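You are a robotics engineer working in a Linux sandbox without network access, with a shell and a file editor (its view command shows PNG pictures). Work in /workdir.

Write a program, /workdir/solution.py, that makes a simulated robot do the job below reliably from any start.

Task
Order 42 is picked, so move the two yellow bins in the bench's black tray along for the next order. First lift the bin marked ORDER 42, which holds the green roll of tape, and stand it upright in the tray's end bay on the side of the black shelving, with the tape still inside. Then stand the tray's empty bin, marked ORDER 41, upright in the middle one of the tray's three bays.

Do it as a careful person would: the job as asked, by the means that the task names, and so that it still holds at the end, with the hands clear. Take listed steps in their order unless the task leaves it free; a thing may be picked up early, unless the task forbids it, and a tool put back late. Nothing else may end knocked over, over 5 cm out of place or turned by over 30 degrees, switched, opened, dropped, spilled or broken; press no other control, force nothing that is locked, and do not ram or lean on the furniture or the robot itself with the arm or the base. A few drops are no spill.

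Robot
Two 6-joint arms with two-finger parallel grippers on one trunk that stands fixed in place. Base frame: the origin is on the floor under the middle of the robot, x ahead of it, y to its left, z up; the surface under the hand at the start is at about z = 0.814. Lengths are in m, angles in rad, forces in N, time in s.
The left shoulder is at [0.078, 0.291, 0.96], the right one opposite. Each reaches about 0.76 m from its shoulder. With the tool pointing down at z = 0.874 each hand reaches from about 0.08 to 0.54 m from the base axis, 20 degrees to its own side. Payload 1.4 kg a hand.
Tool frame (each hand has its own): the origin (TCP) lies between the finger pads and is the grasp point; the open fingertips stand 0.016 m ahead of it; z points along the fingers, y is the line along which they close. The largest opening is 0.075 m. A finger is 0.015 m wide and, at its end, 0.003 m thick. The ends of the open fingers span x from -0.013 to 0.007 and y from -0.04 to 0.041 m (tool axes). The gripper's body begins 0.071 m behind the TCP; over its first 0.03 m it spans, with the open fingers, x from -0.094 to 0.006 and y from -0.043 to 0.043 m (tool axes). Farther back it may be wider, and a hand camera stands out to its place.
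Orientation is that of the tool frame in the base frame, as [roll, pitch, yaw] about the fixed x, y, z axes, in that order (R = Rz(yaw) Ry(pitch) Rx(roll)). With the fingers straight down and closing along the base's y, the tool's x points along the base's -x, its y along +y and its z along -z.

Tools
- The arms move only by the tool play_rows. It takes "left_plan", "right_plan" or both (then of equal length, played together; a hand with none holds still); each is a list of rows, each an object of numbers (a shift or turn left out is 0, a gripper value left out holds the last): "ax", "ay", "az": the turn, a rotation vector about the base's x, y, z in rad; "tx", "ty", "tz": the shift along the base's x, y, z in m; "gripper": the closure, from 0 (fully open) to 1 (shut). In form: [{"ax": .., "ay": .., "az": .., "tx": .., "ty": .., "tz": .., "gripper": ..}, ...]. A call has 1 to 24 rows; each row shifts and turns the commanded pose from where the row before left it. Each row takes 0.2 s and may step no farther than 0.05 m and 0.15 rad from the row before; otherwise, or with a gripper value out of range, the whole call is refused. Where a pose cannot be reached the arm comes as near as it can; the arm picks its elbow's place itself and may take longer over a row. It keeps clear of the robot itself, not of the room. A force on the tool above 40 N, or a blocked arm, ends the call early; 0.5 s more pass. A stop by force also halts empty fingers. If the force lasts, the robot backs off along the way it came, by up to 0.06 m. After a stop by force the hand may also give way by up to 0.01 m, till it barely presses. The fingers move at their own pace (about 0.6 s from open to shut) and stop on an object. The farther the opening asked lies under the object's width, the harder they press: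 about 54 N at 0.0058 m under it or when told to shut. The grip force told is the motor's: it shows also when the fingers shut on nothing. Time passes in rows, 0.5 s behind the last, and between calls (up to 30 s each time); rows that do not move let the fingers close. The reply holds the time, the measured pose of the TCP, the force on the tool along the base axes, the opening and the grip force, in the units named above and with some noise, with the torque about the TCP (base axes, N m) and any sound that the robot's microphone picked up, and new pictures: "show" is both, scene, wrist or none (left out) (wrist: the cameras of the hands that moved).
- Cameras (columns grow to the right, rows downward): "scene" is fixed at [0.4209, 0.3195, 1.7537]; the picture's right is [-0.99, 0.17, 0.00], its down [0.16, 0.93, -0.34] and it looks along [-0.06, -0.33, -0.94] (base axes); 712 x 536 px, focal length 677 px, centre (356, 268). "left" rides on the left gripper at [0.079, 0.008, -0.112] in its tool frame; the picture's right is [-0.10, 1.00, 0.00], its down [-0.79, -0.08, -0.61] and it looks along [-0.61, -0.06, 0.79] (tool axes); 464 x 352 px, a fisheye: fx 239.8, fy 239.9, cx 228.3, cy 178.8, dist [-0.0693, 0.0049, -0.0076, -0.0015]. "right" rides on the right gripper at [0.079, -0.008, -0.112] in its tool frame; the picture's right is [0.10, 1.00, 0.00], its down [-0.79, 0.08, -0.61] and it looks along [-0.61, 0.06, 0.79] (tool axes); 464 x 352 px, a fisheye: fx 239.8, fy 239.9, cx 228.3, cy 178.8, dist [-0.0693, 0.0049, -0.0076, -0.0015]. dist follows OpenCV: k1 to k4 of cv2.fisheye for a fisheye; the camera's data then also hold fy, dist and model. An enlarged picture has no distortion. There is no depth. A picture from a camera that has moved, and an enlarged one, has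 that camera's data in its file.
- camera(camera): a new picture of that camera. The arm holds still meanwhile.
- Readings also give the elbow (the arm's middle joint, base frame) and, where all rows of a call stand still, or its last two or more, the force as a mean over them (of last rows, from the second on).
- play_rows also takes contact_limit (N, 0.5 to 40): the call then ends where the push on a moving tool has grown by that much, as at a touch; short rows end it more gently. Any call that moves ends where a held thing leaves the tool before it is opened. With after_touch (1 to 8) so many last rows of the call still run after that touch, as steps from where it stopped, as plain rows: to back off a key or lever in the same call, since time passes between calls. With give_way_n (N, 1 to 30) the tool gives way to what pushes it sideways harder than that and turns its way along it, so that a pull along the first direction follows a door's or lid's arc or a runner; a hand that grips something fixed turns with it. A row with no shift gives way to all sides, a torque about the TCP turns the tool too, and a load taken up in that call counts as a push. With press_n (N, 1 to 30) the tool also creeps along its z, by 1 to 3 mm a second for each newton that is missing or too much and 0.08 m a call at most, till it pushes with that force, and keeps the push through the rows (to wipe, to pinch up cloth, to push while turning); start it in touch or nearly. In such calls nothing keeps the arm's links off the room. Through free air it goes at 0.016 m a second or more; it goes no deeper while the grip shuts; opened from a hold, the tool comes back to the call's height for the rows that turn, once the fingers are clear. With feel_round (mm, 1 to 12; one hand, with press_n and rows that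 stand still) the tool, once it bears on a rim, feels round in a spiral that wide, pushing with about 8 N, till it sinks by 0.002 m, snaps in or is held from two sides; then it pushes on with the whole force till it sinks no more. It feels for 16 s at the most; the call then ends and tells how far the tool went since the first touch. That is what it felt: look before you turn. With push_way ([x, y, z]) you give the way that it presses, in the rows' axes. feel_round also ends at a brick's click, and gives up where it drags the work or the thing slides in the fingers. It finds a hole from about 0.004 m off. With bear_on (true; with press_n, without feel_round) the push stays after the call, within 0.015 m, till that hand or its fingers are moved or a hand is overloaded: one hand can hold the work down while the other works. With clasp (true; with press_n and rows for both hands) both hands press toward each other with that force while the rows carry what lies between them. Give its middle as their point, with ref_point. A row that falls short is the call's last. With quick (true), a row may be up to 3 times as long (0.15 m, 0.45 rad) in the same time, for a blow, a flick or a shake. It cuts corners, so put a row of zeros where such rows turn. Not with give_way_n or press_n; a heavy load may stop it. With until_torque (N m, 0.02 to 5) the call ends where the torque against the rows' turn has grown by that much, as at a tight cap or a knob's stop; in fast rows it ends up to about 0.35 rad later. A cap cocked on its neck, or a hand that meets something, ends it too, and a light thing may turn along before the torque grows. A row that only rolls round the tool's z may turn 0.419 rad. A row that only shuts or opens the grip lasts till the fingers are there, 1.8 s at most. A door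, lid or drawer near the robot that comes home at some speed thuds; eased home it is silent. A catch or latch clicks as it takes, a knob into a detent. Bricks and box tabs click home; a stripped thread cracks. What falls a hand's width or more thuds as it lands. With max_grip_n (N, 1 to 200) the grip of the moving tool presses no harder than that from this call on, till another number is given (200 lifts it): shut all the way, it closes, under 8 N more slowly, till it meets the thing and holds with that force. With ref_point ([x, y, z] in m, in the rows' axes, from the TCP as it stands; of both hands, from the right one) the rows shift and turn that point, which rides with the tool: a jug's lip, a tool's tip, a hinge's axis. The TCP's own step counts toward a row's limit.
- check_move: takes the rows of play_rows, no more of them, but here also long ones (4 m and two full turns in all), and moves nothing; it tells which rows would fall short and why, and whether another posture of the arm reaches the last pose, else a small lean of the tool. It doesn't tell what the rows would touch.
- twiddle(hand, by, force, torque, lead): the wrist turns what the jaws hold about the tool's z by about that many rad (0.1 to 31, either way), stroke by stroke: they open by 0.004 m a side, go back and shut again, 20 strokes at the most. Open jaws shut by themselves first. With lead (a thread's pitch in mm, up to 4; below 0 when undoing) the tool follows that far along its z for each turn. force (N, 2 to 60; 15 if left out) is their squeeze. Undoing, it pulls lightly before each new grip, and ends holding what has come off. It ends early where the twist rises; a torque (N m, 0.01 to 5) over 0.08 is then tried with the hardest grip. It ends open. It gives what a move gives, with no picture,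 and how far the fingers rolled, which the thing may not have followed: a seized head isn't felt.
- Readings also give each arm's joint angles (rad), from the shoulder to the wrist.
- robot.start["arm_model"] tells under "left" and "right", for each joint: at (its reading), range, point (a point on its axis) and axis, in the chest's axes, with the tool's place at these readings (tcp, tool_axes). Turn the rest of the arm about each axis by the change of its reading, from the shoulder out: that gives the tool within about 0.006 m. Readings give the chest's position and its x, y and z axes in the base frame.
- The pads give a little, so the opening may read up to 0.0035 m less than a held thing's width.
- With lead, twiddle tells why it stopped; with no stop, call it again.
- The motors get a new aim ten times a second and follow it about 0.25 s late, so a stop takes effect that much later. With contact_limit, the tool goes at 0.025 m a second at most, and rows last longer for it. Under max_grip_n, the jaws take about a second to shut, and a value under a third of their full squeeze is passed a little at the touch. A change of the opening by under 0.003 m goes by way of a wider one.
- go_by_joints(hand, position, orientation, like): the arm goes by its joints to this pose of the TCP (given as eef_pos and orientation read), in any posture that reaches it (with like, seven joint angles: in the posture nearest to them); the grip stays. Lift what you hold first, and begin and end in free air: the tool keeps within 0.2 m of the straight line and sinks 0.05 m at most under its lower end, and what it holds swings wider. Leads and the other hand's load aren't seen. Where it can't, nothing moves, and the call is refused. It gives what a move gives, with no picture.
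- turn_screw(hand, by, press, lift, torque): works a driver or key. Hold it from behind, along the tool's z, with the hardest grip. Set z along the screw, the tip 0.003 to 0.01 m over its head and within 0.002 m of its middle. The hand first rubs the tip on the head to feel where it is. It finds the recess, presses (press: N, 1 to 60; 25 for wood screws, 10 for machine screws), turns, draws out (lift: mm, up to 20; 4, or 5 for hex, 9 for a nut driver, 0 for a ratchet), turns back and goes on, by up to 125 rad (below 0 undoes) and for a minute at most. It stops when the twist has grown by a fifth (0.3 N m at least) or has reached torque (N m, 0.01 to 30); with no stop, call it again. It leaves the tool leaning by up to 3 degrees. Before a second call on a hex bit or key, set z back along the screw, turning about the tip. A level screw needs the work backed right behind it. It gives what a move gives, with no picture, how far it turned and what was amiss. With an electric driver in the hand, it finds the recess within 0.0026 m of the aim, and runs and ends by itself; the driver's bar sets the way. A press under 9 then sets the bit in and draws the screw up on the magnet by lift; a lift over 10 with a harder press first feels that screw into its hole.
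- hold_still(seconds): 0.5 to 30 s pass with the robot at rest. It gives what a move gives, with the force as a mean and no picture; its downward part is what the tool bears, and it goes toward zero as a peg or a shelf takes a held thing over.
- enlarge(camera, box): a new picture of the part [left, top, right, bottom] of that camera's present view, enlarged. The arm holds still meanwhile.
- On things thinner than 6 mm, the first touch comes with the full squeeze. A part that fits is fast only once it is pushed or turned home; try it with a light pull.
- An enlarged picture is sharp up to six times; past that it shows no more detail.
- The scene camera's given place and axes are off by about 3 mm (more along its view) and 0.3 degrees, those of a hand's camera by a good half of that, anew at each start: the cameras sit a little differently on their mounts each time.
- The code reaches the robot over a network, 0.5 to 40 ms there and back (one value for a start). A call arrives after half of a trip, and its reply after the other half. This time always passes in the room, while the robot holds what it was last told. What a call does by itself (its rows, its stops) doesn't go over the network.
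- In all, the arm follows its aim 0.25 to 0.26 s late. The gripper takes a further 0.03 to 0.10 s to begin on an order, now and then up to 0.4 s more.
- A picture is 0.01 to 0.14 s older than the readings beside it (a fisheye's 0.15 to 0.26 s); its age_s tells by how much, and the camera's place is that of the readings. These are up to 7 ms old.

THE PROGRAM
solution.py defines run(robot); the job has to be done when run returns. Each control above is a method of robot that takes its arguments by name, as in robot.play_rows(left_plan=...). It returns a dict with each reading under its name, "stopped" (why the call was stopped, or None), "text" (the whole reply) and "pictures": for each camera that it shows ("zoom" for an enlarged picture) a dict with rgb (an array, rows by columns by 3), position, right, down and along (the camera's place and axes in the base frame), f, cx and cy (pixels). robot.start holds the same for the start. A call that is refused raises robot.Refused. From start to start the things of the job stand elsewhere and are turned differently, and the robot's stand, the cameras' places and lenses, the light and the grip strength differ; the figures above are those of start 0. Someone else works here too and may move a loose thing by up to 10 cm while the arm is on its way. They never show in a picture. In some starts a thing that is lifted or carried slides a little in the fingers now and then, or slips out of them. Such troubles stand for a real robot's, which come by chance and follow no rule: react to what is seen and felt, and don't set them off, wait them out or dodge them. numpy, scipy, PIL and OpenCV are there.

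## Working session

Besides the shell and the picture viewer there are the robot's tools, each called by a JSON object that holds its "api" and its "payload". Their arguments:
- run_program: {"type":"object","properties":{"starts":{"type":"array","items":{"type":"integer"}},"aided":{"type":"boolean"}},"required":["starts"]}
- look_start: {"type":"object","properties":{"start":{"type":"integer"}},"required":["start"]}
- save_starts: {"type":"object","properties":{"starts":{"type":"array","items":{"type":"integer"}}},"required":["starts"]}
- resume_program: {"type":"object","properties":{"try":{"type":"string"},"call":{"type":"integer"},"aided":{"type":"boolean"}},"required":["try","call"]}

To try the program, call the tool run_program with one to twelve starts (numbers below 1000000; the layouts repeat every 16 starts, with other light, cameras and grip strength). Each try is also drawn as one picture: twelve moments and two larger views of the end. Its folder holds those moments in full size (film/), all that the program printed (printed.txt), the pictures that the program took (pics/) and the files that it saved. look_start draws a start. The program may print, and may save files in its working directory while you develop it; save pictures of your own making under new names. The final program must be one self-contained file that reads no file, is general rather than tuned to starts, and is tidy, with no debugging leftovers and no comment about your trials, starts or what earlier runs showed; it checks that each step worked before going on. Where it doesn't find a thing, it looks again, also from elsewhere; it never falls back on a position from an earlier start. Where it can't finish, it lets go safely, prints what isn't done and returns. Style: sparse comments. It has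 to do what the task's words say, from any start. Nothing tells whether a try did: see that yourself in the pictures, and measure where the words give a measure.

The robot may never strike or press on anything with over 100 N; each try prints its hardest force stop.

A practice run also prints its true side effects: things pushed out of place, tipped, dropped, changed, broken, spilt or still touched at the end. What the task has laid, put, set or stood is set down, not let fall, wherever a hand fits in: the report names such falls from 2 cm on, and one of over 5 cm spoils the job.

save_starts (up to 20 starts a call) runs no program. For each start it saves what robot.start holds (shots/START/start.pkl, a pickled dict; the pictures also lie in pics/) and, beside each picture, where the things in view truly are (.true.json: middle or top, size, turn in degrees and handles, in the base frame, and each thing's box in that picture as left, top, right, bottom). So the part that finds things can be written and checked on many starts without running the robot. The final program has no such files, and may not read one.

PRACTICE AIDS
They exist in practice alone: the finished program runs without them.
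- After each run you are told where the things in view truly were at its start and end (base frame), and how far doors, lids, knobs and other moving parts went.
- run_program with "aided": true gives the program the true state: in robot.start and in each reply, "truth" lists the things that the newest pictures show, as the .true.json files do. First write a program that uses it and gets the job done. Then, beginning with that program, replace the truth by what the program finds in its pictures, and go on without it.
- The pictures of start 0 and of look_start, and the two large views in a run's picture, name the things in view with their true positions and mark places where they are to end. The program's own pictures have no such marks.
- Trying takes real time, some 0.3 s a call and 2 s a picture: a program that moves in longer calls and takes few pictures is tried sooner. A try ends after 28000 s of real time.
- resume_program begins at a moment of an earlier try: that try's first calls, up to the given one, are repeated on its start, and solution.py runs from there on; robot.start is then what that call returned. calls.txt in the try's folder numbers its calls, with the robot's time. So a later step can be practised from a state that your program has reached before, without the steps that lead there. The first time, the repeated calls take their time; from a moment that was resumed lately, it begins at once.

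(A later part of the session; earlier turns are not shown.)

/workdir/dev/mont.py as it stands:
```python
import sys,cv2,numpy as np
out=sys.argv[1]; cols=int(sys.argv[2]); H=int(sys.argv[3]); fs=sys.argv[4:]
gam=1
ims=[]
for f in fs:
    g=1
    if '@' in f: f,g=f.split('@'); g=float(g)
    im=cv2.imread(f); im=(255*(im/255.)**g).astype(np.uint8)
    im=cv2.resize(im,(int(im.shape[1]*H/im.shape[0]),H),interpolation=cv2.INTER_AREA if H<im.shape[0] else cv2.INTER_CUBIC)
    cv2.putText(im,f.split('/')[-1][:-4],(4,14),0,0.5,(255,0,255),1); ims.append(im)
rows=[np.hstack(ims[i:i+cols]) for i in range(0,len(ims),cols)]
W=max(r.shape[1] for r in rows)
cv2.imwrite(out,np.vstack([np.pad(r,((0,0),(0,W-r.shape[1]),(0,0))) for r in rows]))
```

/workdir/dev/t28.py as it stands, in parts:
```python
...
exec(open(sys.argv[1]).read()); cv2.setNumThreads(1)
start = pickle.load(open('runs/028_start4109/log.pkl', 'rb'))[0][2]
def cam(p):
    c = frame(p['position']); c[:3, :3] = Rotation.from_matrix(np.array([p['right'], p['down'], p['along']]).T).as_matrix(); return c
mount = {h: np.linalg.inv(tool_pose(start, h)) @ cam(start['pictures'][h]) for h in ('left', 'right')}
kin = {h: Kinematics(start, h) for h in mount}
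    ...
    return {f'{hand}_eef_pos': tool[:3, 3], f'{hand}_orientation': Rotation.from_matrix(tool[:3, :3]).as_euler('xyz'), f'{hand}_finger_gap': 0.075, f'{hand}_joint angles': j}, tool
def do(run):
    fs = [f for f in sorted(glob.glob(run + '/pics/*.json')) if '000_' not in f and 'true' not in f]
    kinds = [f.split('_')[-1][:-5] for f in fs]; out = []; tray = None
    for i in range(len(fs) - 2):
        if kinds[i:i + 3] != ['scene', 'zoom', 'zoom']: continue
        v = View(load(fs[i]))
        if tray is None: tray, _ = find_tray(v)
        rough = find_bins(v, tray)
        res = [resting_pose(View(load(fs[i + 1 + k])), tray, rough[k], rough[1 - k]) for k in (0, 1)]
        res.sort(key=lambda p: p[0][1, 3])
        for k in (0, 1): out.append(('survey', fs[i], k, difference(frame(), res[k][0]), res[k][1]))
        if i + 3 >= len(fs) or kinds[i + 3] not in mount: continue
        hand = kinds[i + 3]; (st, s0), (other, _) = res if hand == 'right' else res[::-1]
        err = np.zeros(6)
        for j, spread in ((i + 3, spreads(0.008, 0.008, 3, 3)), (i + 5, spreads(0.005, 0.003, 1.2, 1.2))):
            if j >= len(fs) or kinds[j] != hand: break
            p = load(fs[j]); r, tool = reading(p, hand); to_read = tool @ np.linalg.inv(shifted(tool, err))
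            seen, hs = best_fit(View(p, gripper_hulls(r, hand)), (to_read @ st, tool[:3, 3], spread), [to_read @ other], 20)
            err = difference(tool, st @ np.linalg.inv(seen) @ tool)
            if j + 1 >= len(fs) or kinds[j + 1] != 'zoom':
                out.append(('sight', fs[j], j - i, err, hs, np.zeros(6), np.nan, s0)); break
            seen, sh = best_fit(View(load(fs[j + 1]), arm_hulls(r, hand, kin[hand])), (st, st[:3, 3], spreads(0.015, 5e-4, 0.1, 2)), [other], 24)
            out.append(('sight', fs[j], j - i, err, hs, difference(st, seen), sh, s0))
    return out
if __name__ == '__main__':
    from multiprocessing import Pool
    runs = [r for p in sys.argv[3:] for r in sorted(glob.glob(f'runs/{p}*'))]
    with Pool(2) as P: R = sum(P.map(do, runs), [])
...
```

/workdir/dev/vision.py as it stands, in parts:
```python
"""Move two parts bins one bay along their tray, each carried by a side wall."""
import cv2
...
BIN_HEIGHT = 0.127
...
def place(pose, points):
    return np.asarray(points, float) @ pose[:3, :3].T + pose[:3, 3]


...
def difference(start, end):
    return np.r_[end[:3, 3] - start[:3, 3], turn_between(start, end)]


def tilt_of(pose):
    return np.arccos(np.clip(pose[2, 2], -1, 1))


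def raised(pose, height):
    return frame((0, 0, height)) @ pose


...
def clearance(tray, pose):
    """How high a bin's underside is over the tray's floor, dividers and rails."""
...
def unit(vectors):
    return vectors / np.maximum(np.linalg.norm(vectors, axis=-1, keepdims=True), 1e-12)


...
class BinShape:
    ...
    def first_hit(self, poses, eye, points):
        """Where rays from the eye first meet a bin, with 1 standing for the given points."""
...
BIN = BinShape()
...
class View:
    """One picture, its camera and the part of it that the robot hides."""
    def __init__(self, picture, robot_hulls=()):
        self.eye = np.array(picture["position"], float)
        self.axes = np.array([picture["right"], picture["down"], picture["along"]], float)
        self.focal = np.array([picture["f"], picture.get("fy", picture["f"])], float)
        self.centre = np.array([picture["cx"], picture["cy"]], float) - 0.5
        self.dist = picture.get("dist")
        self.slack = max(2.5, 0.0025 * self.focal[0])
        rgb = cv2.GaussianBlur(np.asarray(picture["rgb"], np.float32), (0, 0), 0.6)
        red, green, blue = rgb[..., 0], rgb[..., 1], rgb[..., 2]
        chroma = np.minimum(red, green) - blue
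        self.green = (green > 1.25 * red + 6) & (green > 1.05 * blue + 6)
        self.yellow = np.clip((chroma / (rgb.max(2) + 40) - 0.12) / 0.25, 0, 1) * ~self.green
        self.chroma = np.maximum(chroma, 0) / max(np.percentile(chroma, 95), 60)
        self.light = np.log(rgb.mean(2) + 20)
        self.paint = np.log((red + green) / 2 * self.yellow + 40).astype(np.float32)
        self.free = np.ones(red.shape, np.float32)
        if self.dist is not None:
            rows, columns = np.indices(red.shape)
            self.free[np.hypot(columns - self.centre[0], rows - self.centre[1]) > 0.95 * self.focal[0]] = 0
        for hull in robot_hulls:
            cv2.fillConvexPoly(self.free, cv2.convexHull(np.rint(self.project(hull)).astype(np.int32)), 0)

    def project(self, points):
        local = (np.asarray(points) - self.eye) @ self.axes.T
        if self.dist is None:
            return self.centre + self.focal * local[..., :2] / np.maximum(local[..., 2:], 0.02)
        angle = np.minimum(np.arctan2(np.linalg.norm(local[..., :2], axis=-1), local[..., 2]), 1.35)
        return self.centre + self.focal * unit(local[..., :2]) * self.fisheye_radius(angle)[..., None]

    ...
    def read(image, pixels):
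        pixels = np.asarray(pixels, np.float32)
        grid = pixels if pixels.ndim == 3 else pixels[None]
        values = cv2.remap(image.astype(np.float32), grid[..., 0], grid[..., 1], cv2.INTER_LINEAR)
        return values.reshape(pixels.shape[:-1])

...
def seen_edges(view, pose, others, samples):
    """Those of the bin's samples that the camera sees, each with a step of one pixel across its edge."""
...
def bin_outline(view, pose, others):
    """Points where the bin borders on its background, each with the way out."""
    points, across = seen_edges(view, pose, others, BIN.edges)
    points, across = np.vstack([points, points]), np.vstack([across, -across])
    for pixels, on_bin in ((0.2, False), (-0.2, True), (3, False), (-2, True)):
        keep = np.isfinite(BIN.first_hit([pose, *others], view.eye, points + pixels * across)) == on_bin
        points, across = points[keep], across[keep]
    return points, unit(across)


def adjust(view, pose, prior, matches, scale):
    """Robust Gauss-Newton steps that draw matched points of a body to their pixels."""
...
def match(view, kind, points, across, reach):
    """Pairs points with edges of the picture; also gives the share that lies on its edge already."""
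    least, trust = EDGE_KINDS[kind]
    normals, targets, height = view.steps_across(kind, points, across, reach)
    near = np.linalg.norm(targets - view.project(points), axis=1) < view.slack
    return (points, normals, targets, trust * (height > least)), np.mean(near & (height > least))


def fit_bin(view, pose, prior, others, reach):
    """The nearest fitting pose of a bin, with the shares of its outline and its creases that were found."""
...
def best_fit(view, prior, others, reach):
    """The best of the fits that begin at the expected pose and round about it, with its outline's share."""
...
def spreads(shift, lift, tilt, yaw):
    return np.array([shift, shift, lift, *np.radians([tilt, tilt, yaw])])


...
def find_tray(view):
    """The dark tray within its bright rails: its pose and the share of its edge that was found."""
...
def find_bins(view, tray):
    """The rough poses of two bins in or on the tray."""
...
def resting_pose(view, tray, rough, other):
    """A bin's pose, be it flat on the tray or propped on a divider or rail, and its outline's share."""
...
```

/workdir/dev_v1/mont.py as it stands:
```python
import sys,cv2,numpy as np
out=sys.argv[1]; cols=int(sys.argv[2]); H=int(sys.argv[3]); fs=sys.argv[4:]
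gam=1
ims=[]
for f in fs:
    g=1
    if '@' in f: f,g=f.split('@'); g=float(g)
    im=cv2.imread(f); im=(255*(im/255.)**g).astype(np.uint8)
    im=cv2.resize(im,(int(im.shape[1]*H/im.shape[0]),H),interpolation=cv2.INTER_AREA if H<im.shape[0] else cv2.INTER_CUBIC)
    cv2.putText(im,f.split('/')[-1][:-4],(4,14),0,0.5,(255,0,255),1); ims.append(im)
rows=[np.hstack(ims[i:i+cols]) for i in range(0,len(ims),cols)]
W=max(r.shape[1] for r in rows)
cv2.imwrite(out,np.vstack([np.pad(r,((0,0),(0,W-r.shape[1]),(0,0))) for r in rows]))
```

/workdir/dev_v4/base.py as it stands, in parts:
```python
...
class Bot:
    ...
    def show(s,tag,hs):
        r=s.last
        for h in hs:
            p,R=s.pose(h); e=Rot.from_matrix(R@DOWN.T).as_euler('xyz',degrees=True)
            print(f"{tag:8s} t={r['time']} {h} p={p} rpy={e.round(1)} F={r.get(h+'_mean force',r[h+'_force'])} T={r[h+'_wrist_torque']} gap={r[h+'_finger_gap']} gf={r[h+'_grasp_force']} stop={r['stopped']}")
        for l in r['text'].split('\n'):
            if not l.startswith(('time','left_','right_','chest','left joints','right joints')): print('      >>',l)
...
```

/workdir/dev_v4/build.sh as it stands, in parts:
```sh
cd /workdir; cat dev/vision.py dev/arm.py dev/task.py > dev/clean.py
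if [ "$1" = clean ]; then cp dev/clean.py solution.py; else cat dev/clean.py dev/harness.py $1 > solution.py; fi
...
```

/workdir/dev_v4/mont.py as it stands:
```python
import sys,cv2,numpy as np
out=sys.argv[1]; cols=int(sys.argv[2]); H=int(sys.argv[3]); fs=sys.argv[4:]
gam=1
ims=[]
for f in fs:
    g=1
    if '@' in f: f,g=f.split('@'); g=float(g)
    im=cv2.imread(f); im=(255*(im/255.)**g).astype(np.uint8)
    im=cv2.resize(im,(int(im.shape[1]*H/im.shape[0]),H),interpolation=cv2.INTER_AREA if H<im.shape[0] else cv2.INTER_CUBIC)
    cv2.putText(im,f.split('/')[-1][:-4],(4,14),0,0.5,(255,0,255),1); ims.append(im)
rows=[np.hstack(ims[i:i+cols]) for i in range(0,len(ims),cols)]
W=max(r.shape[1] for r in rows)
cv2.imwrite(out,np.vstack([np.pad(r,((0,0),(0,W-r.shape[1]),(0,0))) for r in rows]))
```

```bash
cd /workdir; python3 - <<'E'
p='dev/vision.py'; s=open(p).read()
s=s.replace('''        self.chroma = np.maximum(chroma, 0)''','''        self.glare = (np.minimum(red, green) > 200) & (chroma > 10) & (self.yellow < 0.6)
        self.chroma = np.maximum(chroma, 0)''')
s=s.replace('''        points, across = points[keep], across[keep]
    return points, unit(across)
''','''        points, across = points[keep], across[keep]
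    # A narrow slit between two bins does not show.
    keep = np.isinf(BIN.first_hit(others, view.eye, points + 0.006 * unit(across)))
    return points[keep], unit(across[keep])
''')
s=s.replace('''    near = np.linalg.norm(targets - view.project(points), axis=1) < view.slack
    return (points, normals, targets, trust * (height > least)), np.mean(near & (height > least))
''','''    pixels = view.project(points)
    found = (np.linalg.norm(targets - pixels, axis=1) < view.slack) & (height > least)
    washed_out = ~found & (view.read(view.glare, pixels - 2 * normals) > 0.5)
    return (points, normals, targets, trust * (height > least)), np.average(found, weights=1 - 0.8 * washed_out)
''')
open(p,'w').write(s)
E
cat dev/vision.py dev/arm.py dev/task.py > /tmp/new.py; time python3 dev/t28.py /tmp/new.py /tmp/new.pkl 014 015 016 017 019 020 023 028 029 030; python3 dev/t29.py /tmp/old.pkl /tmp/new.pkl
```

```text
90 1116
survey [0.71 0.75 0.78 0.9  0.99] hand1 [0.67 0.77 0.8  0.87 0.98] hand2 [0.59 0.72 0.74 0.86 0.98] scene [0.62 0.64 0.76 0.88 0.98] 458 430
survey [0.71 0.84 0.88 0.95 0.99] hand1 [0.82 0.84 0.85 0.94 0.99] hand2 [0.71 0.72 0.87 0.93 0.98] scene [0.8  0.85 0.91 0.96 0.99] 458 430
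survey 014_start1601/pics/003_scene.json 1 [0 0 0 | 0.0 0.0 0.0] 0.87 0.87
sight 014_start1601/058_left.json 3 [29 0 -1 | -3.3 0.3 0.9] 0.99 nan -> [29 0 -1 | -3.3 0.3 0.9] 0.99 nan [0. 0.]
survey 014_start1601/pics/107_scene.json 0 [-0 -0 -0 | -0.0 -0.0 -0.0] 0.76 0.78
survey 014_start1602/pics/056_scene.json 1 [0 0 0 | 0.0 0.0 0.0] 0.87 0.87
sight 014_start1607/053_left.json 3 [30 -6 -4 | -0.0 2.2 1.5] 0.97 nan -> [30 -6 -4 | -0.0 2.2 1.5] 0.97 nan [0. 0.]
sight 015_start1608/012_right.json 5 [-1 6 -0 | -2.4 -0.4 2.9] 0.98 0.98 -> [-2 7 -3 | -0.8 -1.0 2.9] 0.94 0.98 [ 0. -0.]
sight 015_start1609/056_left.json 3 [-29 -9 -2 | -0.3 2.7 -0.2] 0.99 nan -> [-29 -9 -2 | -0.3 2.7 -0.2] 0.99 nan [0. 0.]
sight 015_start1614/057_left.json 3 [-31 -10 0 | -0.3 0.2 -1.7] 0.99 nan -> [-31 -10 0 | -0.3 0.2 -1.7] 0.99 nan [0. 0.]
sight 015_start1615/146_left.json 3 [-2 2 5 | -1.8 -0.9 0.2] 0.67 1.00 -> [-2 2 5 | -1.8 -0.9 0.2] 0.82 1.00 [-0. -0.]
sight 015_start1615/151_left.json 5 [-3 0 5 | -2.0 -1.0 -0.8] 0.00 nan -> [-3 4 6 | -3.1 -1.0 -0.1] 0.00 nan [0. 0.]
sight 019_start2401/054_left.json 3 [27 -7 -0 | -2.9 0.5 1.0] 1.00 nan -> [27 -7 -0 | -2.9 0.5 1.0] 1.00 nan [0. 0.]
survey 019_start2409/pics/003_scene.json 0 [0 -0 -0 | 0.0 0.0 -0.0] 0.71 0.8
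sight 019_start2409/013_right.json 5 [5 -3 -1 | -3.5 0.8 4.4] 0.94 0.68 -> [5 -3 -1 | -3.5 0.8 4.4] 0.94 0.80 [0. 1.]
survey 019_start2409/pics/055_scene.json 0 [0 0 0 | 0.0 0.0 0.0] 0.85 0.85
sight 019_start2409/059_left.json 3 [-27 2 -2 | 0.1 2.6 -0.7] 1.00 nan -> [-27 2 -2 | 0.1 2.6 -0.7] 1.00 nan [0. 0.]
survey 019_start2409/pics/064_scene.json 0 [0 0 0 | 0.0 0.0 0.0] 0.85 0.85
survey 019_start2409/pics/110_scene.json 0 [0 0 0 | 0.0 0.0 0.0] 0.85 0.85
survey 019_start2409/pics/110_scene.json 1 [0 0 0 | 0.0 0.0 0.0] 0.71 0.71
sight 019_start2412/053_left.json 3 [-0 6 2 | -0.2 -3.9 1.6] 0.61 0.40 -> [-0 6 2 | -0.2 -3.9 1.6] 0.61 0.45 [-4. -8.]
survey 019_start2414/pics/053_scene.json 0 [0 0 0 | 0.0 0.0 0.0] 0.87 0.87
survey 019_start2414/pics/101_scene.json 0 [0 -0 0 | 0.0 -0.0 -0.0] 0.82 0.82
survey 019_start2414/pics/101_scene.json 1 [0 0 0 | -0.0 0.0 0.0] 0.86 0.86
survey 019_start2415/pics/003_scene.json 0 [0 -0 -0 | -0.0 -0.0 -0.0] 0.78 0.87
sight 019_start2415/013_right.json 5 [-2 -7 -5 | 0.0 1.6 -0.7] 0.96 0.70 -> [-3 -7 -5 | 0.0 1.6 -0.7] 0.96 0.83 [0. 0.]
sight 020_start3200/054_left.json 3 [-35 7 1 | 0.3 -0.1 1.1] 0.96 nan -> [-35 7 1 | 0.3 -0.1 1.1] 0.99 nan [0. 0.]
sight 020_start3202/056_left.json 3 [-7 -4 6 | -1.4 5.0 -2.3] 0.69 0.36 -> [-7 -4 6 | -1.4 5.0 -2.3] 0.70 0.36 [36.  1.]
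sight 020_start3205/013_right.json 5 [-0 2 -4 | 1.7 1.6 -1.0] 0.97 0.80 -> [2 2 -5 | -0.1 1.3 -1.1] 1.00 0.95 [-0.  0.]
sight 020_start3205/053_left.json 3 [35 -8 3 | 1.0 -4.9 -0.2] 0.91 0.27 -> [35 -8 3 | 1.0 -4.9 -0.2] 0.91 0.27 [-32.   8.]
sight 020_start3207/052_left.json 3 [20 16 -3 | 0.5 2.2 1.2] 0.97 nan -> [20 15 -2 | 0.6 2.3 1.3] 0.97 nan [0. 0.]
sight 020_start3208/055_left.json 3 [-29 12 -7 | 0.0 4.2 -0.8] 0.99 nan -> [-29 12 -7 | 0.1 4.2 -0.7] 0.99 nan [0. 0.]
sight 023_start1615/007_right.json 3 [-1 2 -6 | -0.6 1.1 -1.2] 0.79 1.00 -> [-1 2 -6 | -0.6 1.1 -1.2] 0.85 1.00 [-0.  0.]
sight 023_start2411/056_left.json 3 [-32 -1 1 | -1.1 0.8 1.4] 0.98 nan -> [-32 -1 1 | -1.1 0.8 1.4] 0.98 nan [0. 0.]
sight 023_start2413/057_left.json 3 [-1 4 -2 | 1.0 0.3 -1.8] 0.99 0.97 -> [-1 4 -2 | 1.0 0.3 -1.8] 0.99 0.97 [-34. -11.]
sight 023_start3201/008_right.json 3 [1 5 2 | 1.9 -2.7 -0.9] 0.79 1.00 -> [1 5 2 | 2.0 -2.7 -0.9] 0.82 1.00 [-0. -0.]
survey 023_start3208/pics/098_scene.json 1 [0 0 0 | 0.0 0.0 0.0] 0.84 0.84
sight 023_start4006/007_right.json 3 [11 1 -17 | -2.8 -1.1 1.4] 0.84 0.99 -> [11 1 -16 | -2.9 -1.1 1.4] 0.85 1.00 [-0. -0.]
sight 028_start4100/194_left.json 5 [-2 20 4 | 5.7 -3.5 0.8] 0.59 nan -> [1 26 9 | 6.0 -3.6 -2.1] 0.72 nan [0. 0.]
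sight 028_start4105/012_right.json 5 [2 -2 -3 | -3.1 0.5 5.2] 0.98 1.00 -> [4 -0 -3 | -5.7 0.2 3.4] 0.93 1.00 [0. 0.]
sight 028_start4107/107_left.json 3 [-34 -7 0 | -1.4 0.5 0.9] 1.00 nan -> [-34 -7 0 | -1.4 0.5 0.9] 1.00 nan [0. 0.]
sight 028_start4108/145_left.json 5 [-0 -3 5 | -0.6 -4.3 1.3] 0.00 nan -> [-1 -1 5 | -1.2 -4.2 1.2] 0.00 nan [0. 0.]
sight 028_start4110/104_left.json 3 [-14 17 1 | 0.4 0.3 -2.2] 0.99 0.98 -> [-14 17 1 | 0.5 0.3 -2.1] 0.99 0.98 [ 28. -11.]
sight 028_start4112/095_left.json 3 [31 2 -0 | 0.0 -2.9 -0.1] 0.90 nan -> [31 2 -0 | 0.0 -2.9 -0.1] 0.90 nan [0. 0.]
sight 028_start4113/063_left.json 3 [21 -4 4 | -2.7 -0.1 0.2] 0.97 0.98 -> [21 -3 4 | -2.7 -0.0 0.2] 0.97 0.99 [-30.   6.]
sight 028_start4114/097_left.json 3 [-36 12 4 | -0.2 -1.1 -1.9] 0.99 nan -> [-36 12 4 | -0.2 -1.1 -1.9] 0.99 nan [0. 0.]
sight 028_start4115/059_left.json 3 [21 20 3 | 1.2 -1.9 -5.2] 1.00 nan -> [21 20 3 | 1.2 -1.8 -5.1] 1.00 nan [0. 0.]
sight 029_start4802/057_left.json 3 [-59 1 3 | 1.1 -0.8 -1.3] 1.00 nan -> [-59 1 3 | 1.1 -0.8 -1.3] 1.00 nan [0. 0.]
sight 029_start4804/066_left.json 5 [-1 -6 4 | 1.1 -2.5 -1.6] 0.72 0.94 -> [-0 -6 4 | 1.1 -2.6 -1.5] 0.72 0.97 [-30.   4.]
sight 029_start4806/013_right.json 5 [2 -1 -2 | -1.1 1.0 3.2] 0.59 0.99 -> [2 -1 -1 | -1.3 1.0 3.2] 0.71 0.99 [-0.  0.]
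survey 029_start4810/pics/003_scene.json 0 [-0 -0 0 | -0.0 0.0 0.0] 0.87 0.87
sight 029_start4810/088_left.json 3 [-4 6 -7 | -0.6 3.6 3.0] 0.92 0.85 -> [-9 6 -14 | -1.0 1.2 3.1] 0.97 0.85 [-0.  1.]
sight 029_start4810/093_left.json 5 [-3 8 -8 | -0.9 3.6 3.2] 0.98 0.84 -> [-6 8 -9 | -1.1 2.5 3.3] 0.98 0.84 [-0.  1.]
sight 029_start4811/055_left.json 3 [-19 -9 1 | -1.2 0.5 0.7] 0.99 0.98 -> [-19 -9 1 | -1.2 0.5 0.7] 0.99 0.98 [28.  9.]
sight 030_start17005/061_left.json 3 [31 -9 -3 | 1.0 0.0 -1.1] 0.98 nan -> [31 -9 -3 | 1.0 0.0 -1.1] 0.98 nan [0. 0.]
sight 030_start4813/008_right.json 3 [6 -2 -15 | 1.2 -0.6 -2.9] 0.84 0.66 -> [6 -2 -14 | 1.2 -0.5 -2.8] 0.85 0.96 [-0. -0.]
sight 030_start4813/013_right.json 5 [7 -0 -10 | 1.7 -0.0 -2.5] 0.72 0.64 -> [7 -0 -10 | 1.7 -0.1 -2.5] 0.74 0.95 [-0.  0.]
sight 030_start4813/029_right.json 5 [5 -0 -11 | 1.6 -0.1 -2.5] 0.72 0.62 -> [5 -0 -11 | 1.6 -0.1 -2.5] 0.72 0.94 [-0.  0.]
sight 030_start4813/045_right.json 5 [5 -0 -9 | 1.7 -0.1 -2.5] 0.72 0.64 -> [6 -0 -10 | 1.7 -0.3 -2.5] 0.72 0.95 [-0. -0.]
sight 030_start4813/056_right.json 3 [6 -2 -14 | 1.5 -0.5 -2.9] 0.82 0.64 -> [6 -2 -14 | 1.5 -0.5 -2.9] 0.84 0.96 [-0. -0.]
sight 030_start4813/061_right.json 5 [6 0 -6 | 2.1 -0.6 -2.4] 0.71 0.62 -> [7 0 -6 | 2.1 -0.6 -2.4] 0.72 0.94 [-0. -0.]
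sight 030_start4813/077_right.json 5 [0 -0 -7 | 2.5 0.2 -2.5] 0.83 0.62 -> [0 -0 -7 | 2.5 0.2 -2.5] 0.84 0.94 [-0.  0.]
survey 030_start4813/pics/116_scene.json 0 [0 -13 0 | -6.1 -0.1 0.1] 0.94 0.9
sight 030_start52111/007_right.json 3 [3 -5 -5 | -1.7 1.4 -2.5] 0.99 0.99 -> [-0 -5 -8 | -1.5 0.2 -2.6] 0.97 0.99 [-0. -0.]
sight 030_start52111/012_right.json 5 [3 -7 -6 | 0.2 1.5 -1.3] 0.99 1.00 -> [3 -5 -9 | -1.8 -0.2 -2.9] 0.94 1.00 [-0. -0.]
survey 030_start70003/pics/003_scene.json 0 [0 0 -0 | 0.0 -0.0 0.0] 0.81 0.81
survey 030_start70003/pics/003_scene.json 1 [0 0 0 | -0.0 -0.0 -0.0] 0.83 0.86
sight 030_start70003/008_right.json 3 [1 3 -3 | 2.1 0.5 0.0] 0.81 0.96 -> [-1 1 1 | 3.0 1.0 0.1] 0.95 0.97 [ 1. -0.]
sight 030_start70003/013_right.json 5 [2 3 -5 | 1.4 -0.2 0.3] 0.97 0.95 -> [-1 3 -1 | 3.0 1.0 0.3] 0.98 0.95 [1. 0.]
survey 030_start70003/pics/050_scene.json 0 [0 0 0 | 0.0 0.0 0.0] 0.85 0.85
survey 030_start70003/pics/050_scene.json 1 [0 0 0 | 0.0 0.0 0.0] 0.83 0.83
sight 030_start70003/054_left.json 3 [-2 1 3 | 2.1 -1.3 -3.4] 0.80 0.85 -> [-2 1 3 | 2.1 -1.3 -3.4] 0.87 0.85 [ 0. -0.]
sight 030_start70003/059_left.json 5 [-1 5 3 | 0.5 -1.3 -4.4] 0.98 0.82 -> [-1 5 3 | 0.5 -1.3 -4.4] 0.96 0.82 [ 0. -0.]
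survey 030_start70003/pics/095_scene.json 0 [0 -0 -0 | -0.0 0.0 -0.0] 0.86 0.87
sight 030_start88885/056_left.json 3 [27 6 2 | 0.9 -1.7 -1.8] 0.97 nan -> [27 6 2 | 0.9 -1.6 -1.8] 0.97 nan [0. 0.]
sight 030_start9013/007_right.json 3 [0 -8 -8 | 1.4 0.9 -1.4] 0.99 0.96 -> [-2 -2 -6 | -0.7 0.7 -2.7] 0.99 0.98 [0. 0.]
real	3m56.186s
user	7m38.193s
sys	0m2.649s
```

```bash
cd /workdir; cat > dev/t30.py <<'E'
import sys, json, glob, numpy as np
from PIL import Image
exec(open(sys.argv[1]).read())
def f6(d): return '[' + ' '.join(f'{v*1000:.0f}' for v in d[:3]) + ' | ' + ' '.join(f'{np.degrees(v):.1f}' for v in d[3:]) + ']'
def load(n):
    f = glob.glob(f'{sys.argv[2]}/pics/{n:03d}_*.json')[0]
    p = json.load(open(f)); p['rgb'] = np.array(Image.open(f[:-4] + 'png').convert('RGB')); return p
tray, _ = find_tray(View(load(3))); n = int(sys.argv[3]); rough = find_bins(View(load(n)), tray)
for k in (0, 1):
    p = load(n + 1 + k); v = View(p); other = rough[1 - k]
    pose, sh = resting_pose(v, tray, rough[k], other)
    flat = best_fit(v, (rough[k], rough[k][:3, 3], spreads(0.006, 5e-4, 0.1, 2)), [other], 12)[0]
    for tag, q in (('rest', pose), ('flat', flat)):
        _, o, c = fit_bin(v, q, (q, q[:3, 3], np.full(6, 1e-5)), [other], 1)
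        print(k, tag, f6(difference(tray, q)), round(o, 2), round(c, 2))
        im = p['rgb'].copy()
        for kind, (pts, ac) in (('outline', bin_outline(v, q, [other])), ('crease', seen_edges(v, q, [other], BIN.creases))):
            (_, _, tg, ok), _ = match(v, kind, pts, unit(ac), round(v.slack + 1.5)); near = np.linalg.norm(tg - v.project(pts), axis=1) < v.slack
            for x, g in zip(v.project(pts), (ok > 0) & near): cv2.circle(im, tuple(np.rint(x).astype(int)), 2, (0, 120, 255) if g else (255, 0, 0), -1)
        Image.fromarray(im).save(f'/tmp/{tag}{k}.png')
E
python3 dev/t30.py /tmp/new.py runs/030_start4813 116; python3 dev/mont.py m.png 2 536 /tmp/rest0.png /tmp/flat0.png /tmp/rest1.png /tmp/flat1.png
```

```text
0 rest [7 -174 4 | -3.2 0.7 -0.2] 0.9 0.98
0 flat [8 -167 -0 | -0.0 0.0 -0.3] 0.95 0.86
1 rest [43 172 -0 | 0.0 0.0 0.2] 0.98 0.9
1 flat [43 172 -0 | -0.0 0.0 0.2] 0.98 0.9
```

View /workdir/m.png

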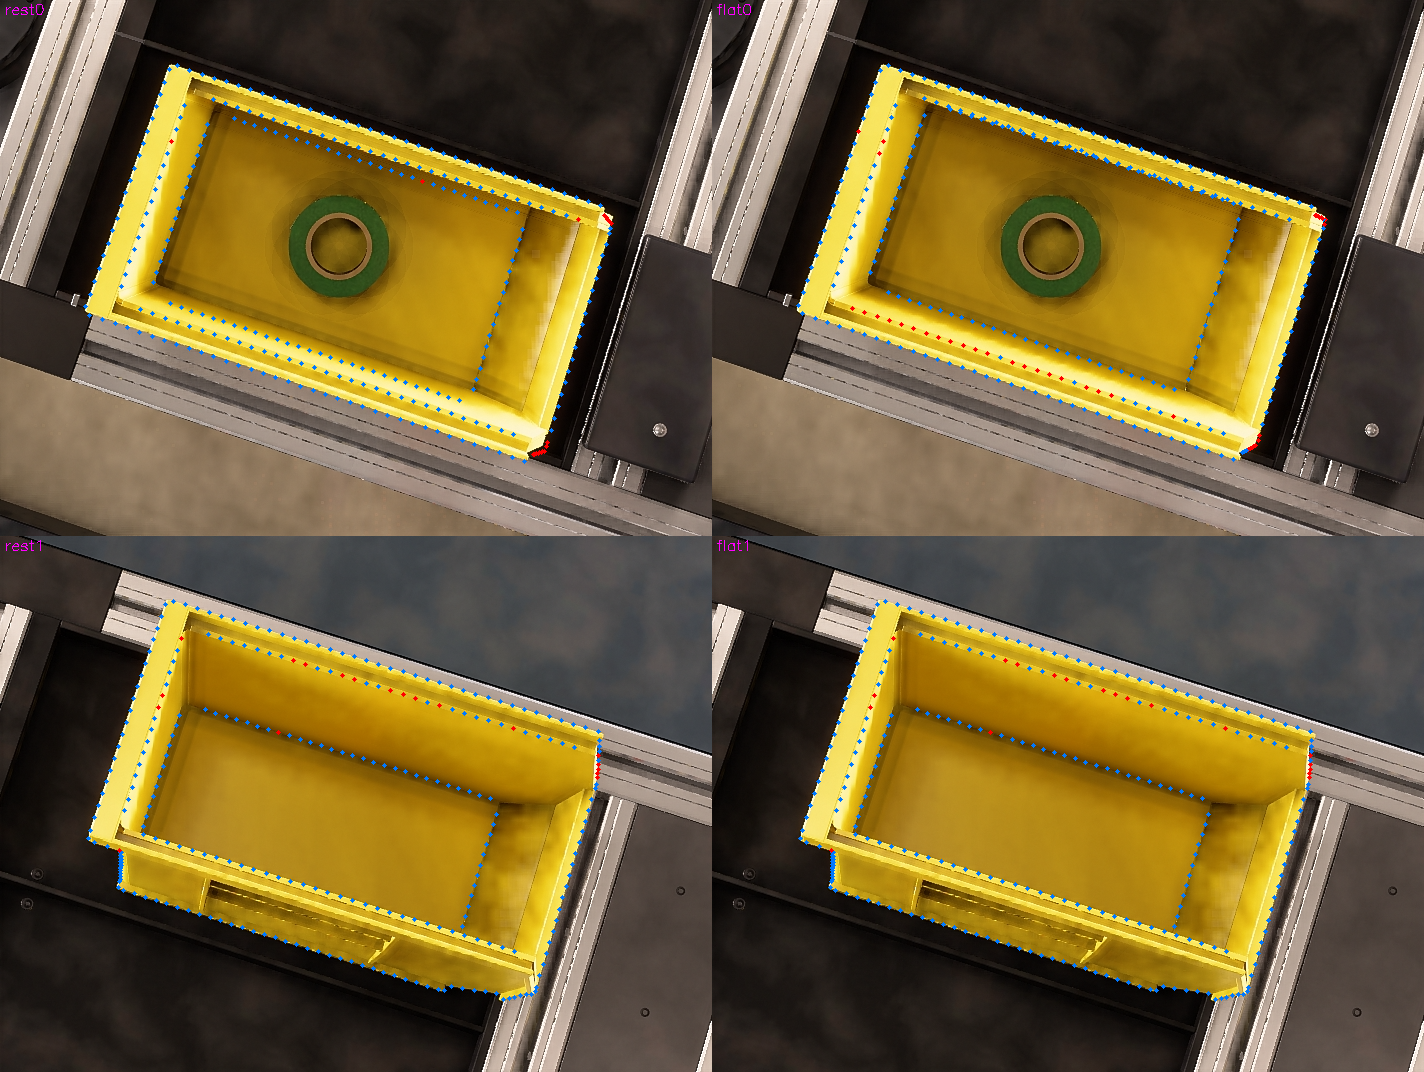

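```bash
cd /workdir; cat > dev/t31.py <<'E'
import sys
src=open('dev/t28.py').read(); exec(src[:src.index('def do(run)')])
def do(run):
    fs = [f for f in sorted(glob.glob(run + '/pics/*.json')) if '000_' not in f and 'true' not in f]
    kinds = [f.split('_')[-1][:-5] for f in fs]; out = []; tray = None; truths = {}
    if os.path.exists(run + '/log.pkl'):
        for l in pickle.load(open(run + '/log.pkl', 'rb')):
            z = l[-1].get('pictures', {}).get('zoom')
            if z is not None: truths[int(np.asarray(z['rgb']).sum())] = l[-1].get('truth')
    for i in range(len(fs) - 2):
        if kinds[i:i + 3] != ['scene', 'zoom', 'zoom']: continue
        v = View(load(fs[i]))
        if tray is None: tray, _ = find_tray(v)
        rough = find_bins(v, tray)
        for k in (0, 1):
            p = load(fs[i + 1 + k]); v = View(p); r, other = rough[k], rough[1 - k]
            free, fs_ = best_fit(v, (r, place(r, (0, 0, BIN_HEIGHT)), spreads(0.01, 0.008, 7, 4)), [other], 24)
            T = [t for t in truths.get(int(p['rgb'].sum())) or [] if t['name'] == 'parts bin']
            t = min(T, key=lambda t: np.linalg.norm(np.array(t['centre']) - free[:3, 3])) if T else None
            if tilt_of(free) < np.radians(1.5) and not (t and t['tilt'] > 1): continue
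            q = raised(free, -clearance(tray, free))
            tilted, ts = best_fit(v, (q, q[:3, 3], spreads(0.006, 5e-4, 1, 2)), [other], 12)
            flat, ls = best_fit(v, (r, r[:3, 3], spreads(0.006, 5e-4, 0.1, 2)), [other], 12)
            out.append(f"{fs[i+1+k][5:].replace('/pics','')} true {t and (t['tilt'], round((t['foot_top_z'][0]-.814)*1000))} free {np.degrees(tilt_of(free)):.1f} {fs_:.2f} tilted {np.degrees(tilt_of(tilted)):.1f} {ts:.2f} flat {ls:.2f} clear {clearance(tray, flat)*1000:.0f}")
    return out
if __name__ == '__main__':
    from multiprocessing import Pool
    runs = [r for p in sys.argv[2:] for r in sorted(glob.glob(f'runs/{p}*'))]
    with Pool(2) as P: print('\n'.join(sum(P.map(do, runs, 1), [])))
E
time python3 dev/t31.py /tmp/new.py 011 012 013 014 015 019 020 023 024 028 029 030
```

```text
011_start21/108_zoom.json true (8, -1) free 8.5 1.00 tilted 8.7 1.00 flat 0.50 clear -14
011_start23/052_zoom.json true (11, -1) free 11.5 1.00 tilted 11.8 0.99 flat 0.51 clear -14
011_start23/154_zoom.json true (10, -1) free 9.8 0.99 tilted 9.8 0.99 flat 0.51 clear -14
011_start29/051_zoom.json true (7, -1) free 7.5 1.00 tilted 7.6 1.00 flat 0.86 clear -14
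013_start39/052_zoom.json true (7, -1) free 7.4 1.00 tilted 7.3 1.00 flat 0.68 clear -14
013_start39/144_zoom.json true (11, -1) free 10.4 1.00 tilted 10.5 1.00 flat 0.88 clear -14
013_start48/062_zoom.json true (8, -1) free 6.9 0.98 tilted 8.8 0.99 flat 0.58 clear -14
013_start53/053_zoom.json true (12, -1) free 11.8 1.00 tilted 11.7 1.00 flat 0.46 clear -14
013_start53/135_zoom.json true (7, -1) free 6.9 1.00 tilted 7.2 0.98 flat 0.54 clear -14
013_start55/047_zoom.json true (7, -1) free 7.0 0.98 tilted 7.0 0.98 flat 0.85 clear -14
013_start55/141_zoom.json true (6, 0) free 6.8 0.99 tilted 6.7 0.99 flat 0.66 clear 0
013_start60/109_zoom.json true (8, -1) free 8.2 1.00 tilted 8.5 1.00 flat 0.60 clear -14
013_start61/154_zoom.json true (8, -1) free 8.0 1.00 tilted 7.9 0.99 flat 0.41 clear -14
013_start61/188_zoom.json true (10, -1) free 9.5 1.00 tilted 9.5 0.99 flat 0.39 clear -14
013_start62/053_zoom.json true (10, -1) free 10.1 1.00 tilted 10.1 1.00 flat 0.50 clear -14
013_start62/144_zoom.json true (9, -1) free 8.9 1.00 tilted 8.9 1.00 flat 0.57 clear -14
014_start1602/004_zoom.json true None free 4.9 0.96 tilted 4.9 0.96 flat 0.99 clear 0
015_start1615/144_zoom.json true None free 12.6 1.00 tilted 12.8 1.00 flat 0.72 clear -14
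019_start2407/113_zoom.json true (9, -1) free 7.9 0.99 tilted 8.0 1.00 flat 0.79 clear -13
020_start3201/157_zoom.json true None free 8.7 0.97 tilted 8.7 0.97 flat 0.55 clear -14
020_start3208/136_zoom.json true None free 7.4 0.99 tilted 7.6 0.99 flat 0.60 clear -14
020_start3210/091_zoom.json true None free 12.4 1.00 tilted 12.5 1.00 flat 0.58 clear -14
023_start4004/004_zoom.json true (0, 0) free 1.8 1.00 tilted 1.7 0.97 flat 1.00 clear -0
024_start4101/150_zoom.json true (9, -1) free 8.2 1.00 tilted 8.2 1.00 flat 0.69 clear -14
024_start4102/069_zoom.json true (7, -1) free 7.5 1.00 tilted 7.2 0.96 flat 0.71 clear -14
024_start4103/050_zoom.json true (10, -1) free 11.2 0.89 tilted 11.5 0.93 flat 0.65 clear -14
024_start4103/132_zoom.json true (0, 0) free 2.0 0.96 tilted 2.1 0.92 flat 0.78 clear 0
024_start4104/052_zoom.json true (10, -1) free 10.5 0.99 tilted 10.6 0.99 flat 0.49 clear -14
024_start4104/136_zoom.json true (9, -1) free 9.7 0.98 tilted 9.8 0.99 flat 0.56 clear -14
024_start4109/050_zoom.json true (10, -1) free 10.9 1.00 tilted 10.7 0.99 flat 0.51 clear -14
024_start4111/051_zoom.json true (8, 80) free 11.4 0.26 tilted 10.9 0.26 flat 0.12 clear -18
024_start4111/058_zoom.json true (9, 5) free 5.2 0.03 tilted 5.4 0.03 flat 0.03 clear -18
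028_start4100/045_zoom.json true (10, -1) free 9.8 0.99 tilted 9.8 0.99 flat 0.51 clear -14
028_start4100/091_zoom.json true (7, -1) free 7.6 1.00 tilted 7.6 0.99 flat 0.65 clear -14
028_start4100/187_zoom.json true (7, -1) free 7.4 1.00 tilted 7.4 1.00 flat 0.80 clear -14
028_start4105/051_zoom.json true (10, -1) free 10.3 1.00 tilted 10.5 0.99 flat 0.53 clear -14
028_start4106/049_zoom.json true (9, -1) free 9.8 0.99 tilted 10.0 0.99 flat 0.54 clear -14
028_start4107/062_zoom.json true (9, -1) free 9.6 1.00 tilted 9.7 1.00 flat 0.52 clear -14
028_start4107/171_zoom.json true (6, 0) free 6.9 1.00 tilted 7.0 1.00 flat 0.64 clear 0
028_start4108/047_zoom.json true (9, -1) free 9.3 1.00 tilted 9.3 1.00 flat 0.87 clear -14
028_start4108/137_zoom.json true (11, -1) free 11.3 1.00 tilted 11.3 1.00 flat 0.62 clear -14
028_start4109/051_zoom.json true (11, -1) free 11.5 1.00 tilted 11.5 1.00 flat 0.53 clear -14
028_start4110/004_zoom.json true (0, 0) free 1.5 1.00 tilted 1.5 1.00 flat 0.98 clear 0
028_start4110/057_zoom.json true (10, -1) free 10.4 1.00 tilted 10.5 1.00 flat 0.55 clear -14
028_start4110/149_zoom.json true (9, -1) free 8.3 1.00 tilted 8.7 1.00 flat 0.37 clear -14
028_start4111/054_zoom.json true (11, -1) free 11.2 1.00 tilted 11.2 1.00 flat 0.47 clear -14
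028_start4112/150_zoom.json true (8, -1) free 7.5 0.99 tilted 7.6 0.98 flat 0.88 clear -14
028_start4114/052_zoom.json true (10, -1) free 10.4 1.00 tilted 10.6 0.99 flat 0.36 clear -14
028_start4114/138_zoom.json true (0, 0) free 1.6 0.95 tilted 1.2 0.94 flat 0.95 clear 0
028_start4115/114_zoom.json true (8, -1) free 7.7 0.98 tilted 7.8 1.00 flat 0.81 clear -14
029_start4803/077_zoom.json true None free 6.4 1.00 tilted 6.4 0.99 flat 0.91 clear 1
030_start4813/036_zoom.json true None free 1.6 0.97 tilted 1.7 0.98 flat 0.97 clear -0
030_start4813/052_zoom.json true None free 1.5 0.98 tilted 1.7 0.97 flat 0.97 clear -0
030_start4813/117_zoom.json true None free 3.3 0.94 tilted 3.3 0.90 flat 0.96 clear -0
030_start4813/165_zoom.json true None free 3.3 0.94 tilted 3.3 0.90 flat 0.95 clear -0
030_start4814/004_zoom.json true None free 2.0 0.99 tilted 1.9 1.00 flat 0.99 clear 0
030_start4814/056_zoom.json true None free 2.0 0.99 tilted 1.9 1.00 flat 0.99 clear 0
real	2m40.802s
user	5m13.844s
sys	0m3.492s
```

```bash
cd /workdir; ls; ls dev; cat dev/build.sh; wc -l dev/vision.py dev/arm.py dev/task.py solution.py
```

```text
__pycache__
dev
dev_v1
dev_v4
m.png
m0.png
m1.png
m2.png
m3.png
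pics
runs
shots
solution.py
start0
arm.py
base.py
build.sh
byhand.py
clean.py
clean_v2.py
clean_v3.py
clean_v5.py
data.py
draw.py
drop.py
harness.py
jam.py
kin.py
mont.py
sumr.py
t1.py
t10.py
t11.py
t12.py
t13.py
t14.py
t15.py
t16.py
t17.py
t18.py
t19.py
t2.py
t20.py
t21.py
t22.py
t23.py
t24.py
t25.py
t26.py
t27.py
t28.py
t29.py
t3.py
t30.py
t31.py
t4.py
t5.py
t6.py
t7.py
t8.py
t9.py
task.py
vision.py
cd /workdir; cat dev/vision.py dev/arm.py dev/task.py > dev/clean.py
if [ "$1" = clean ]; then cp dev/clean.py solution.py; else cat dev/clean.py dev/harness.py $1 > solution.py; fi
python3 -m py_compile solution.py
  468 dev/vision.py
   70 dev/arm.py
  347 dev/task.py
  880 solution.py
 1765 total
```

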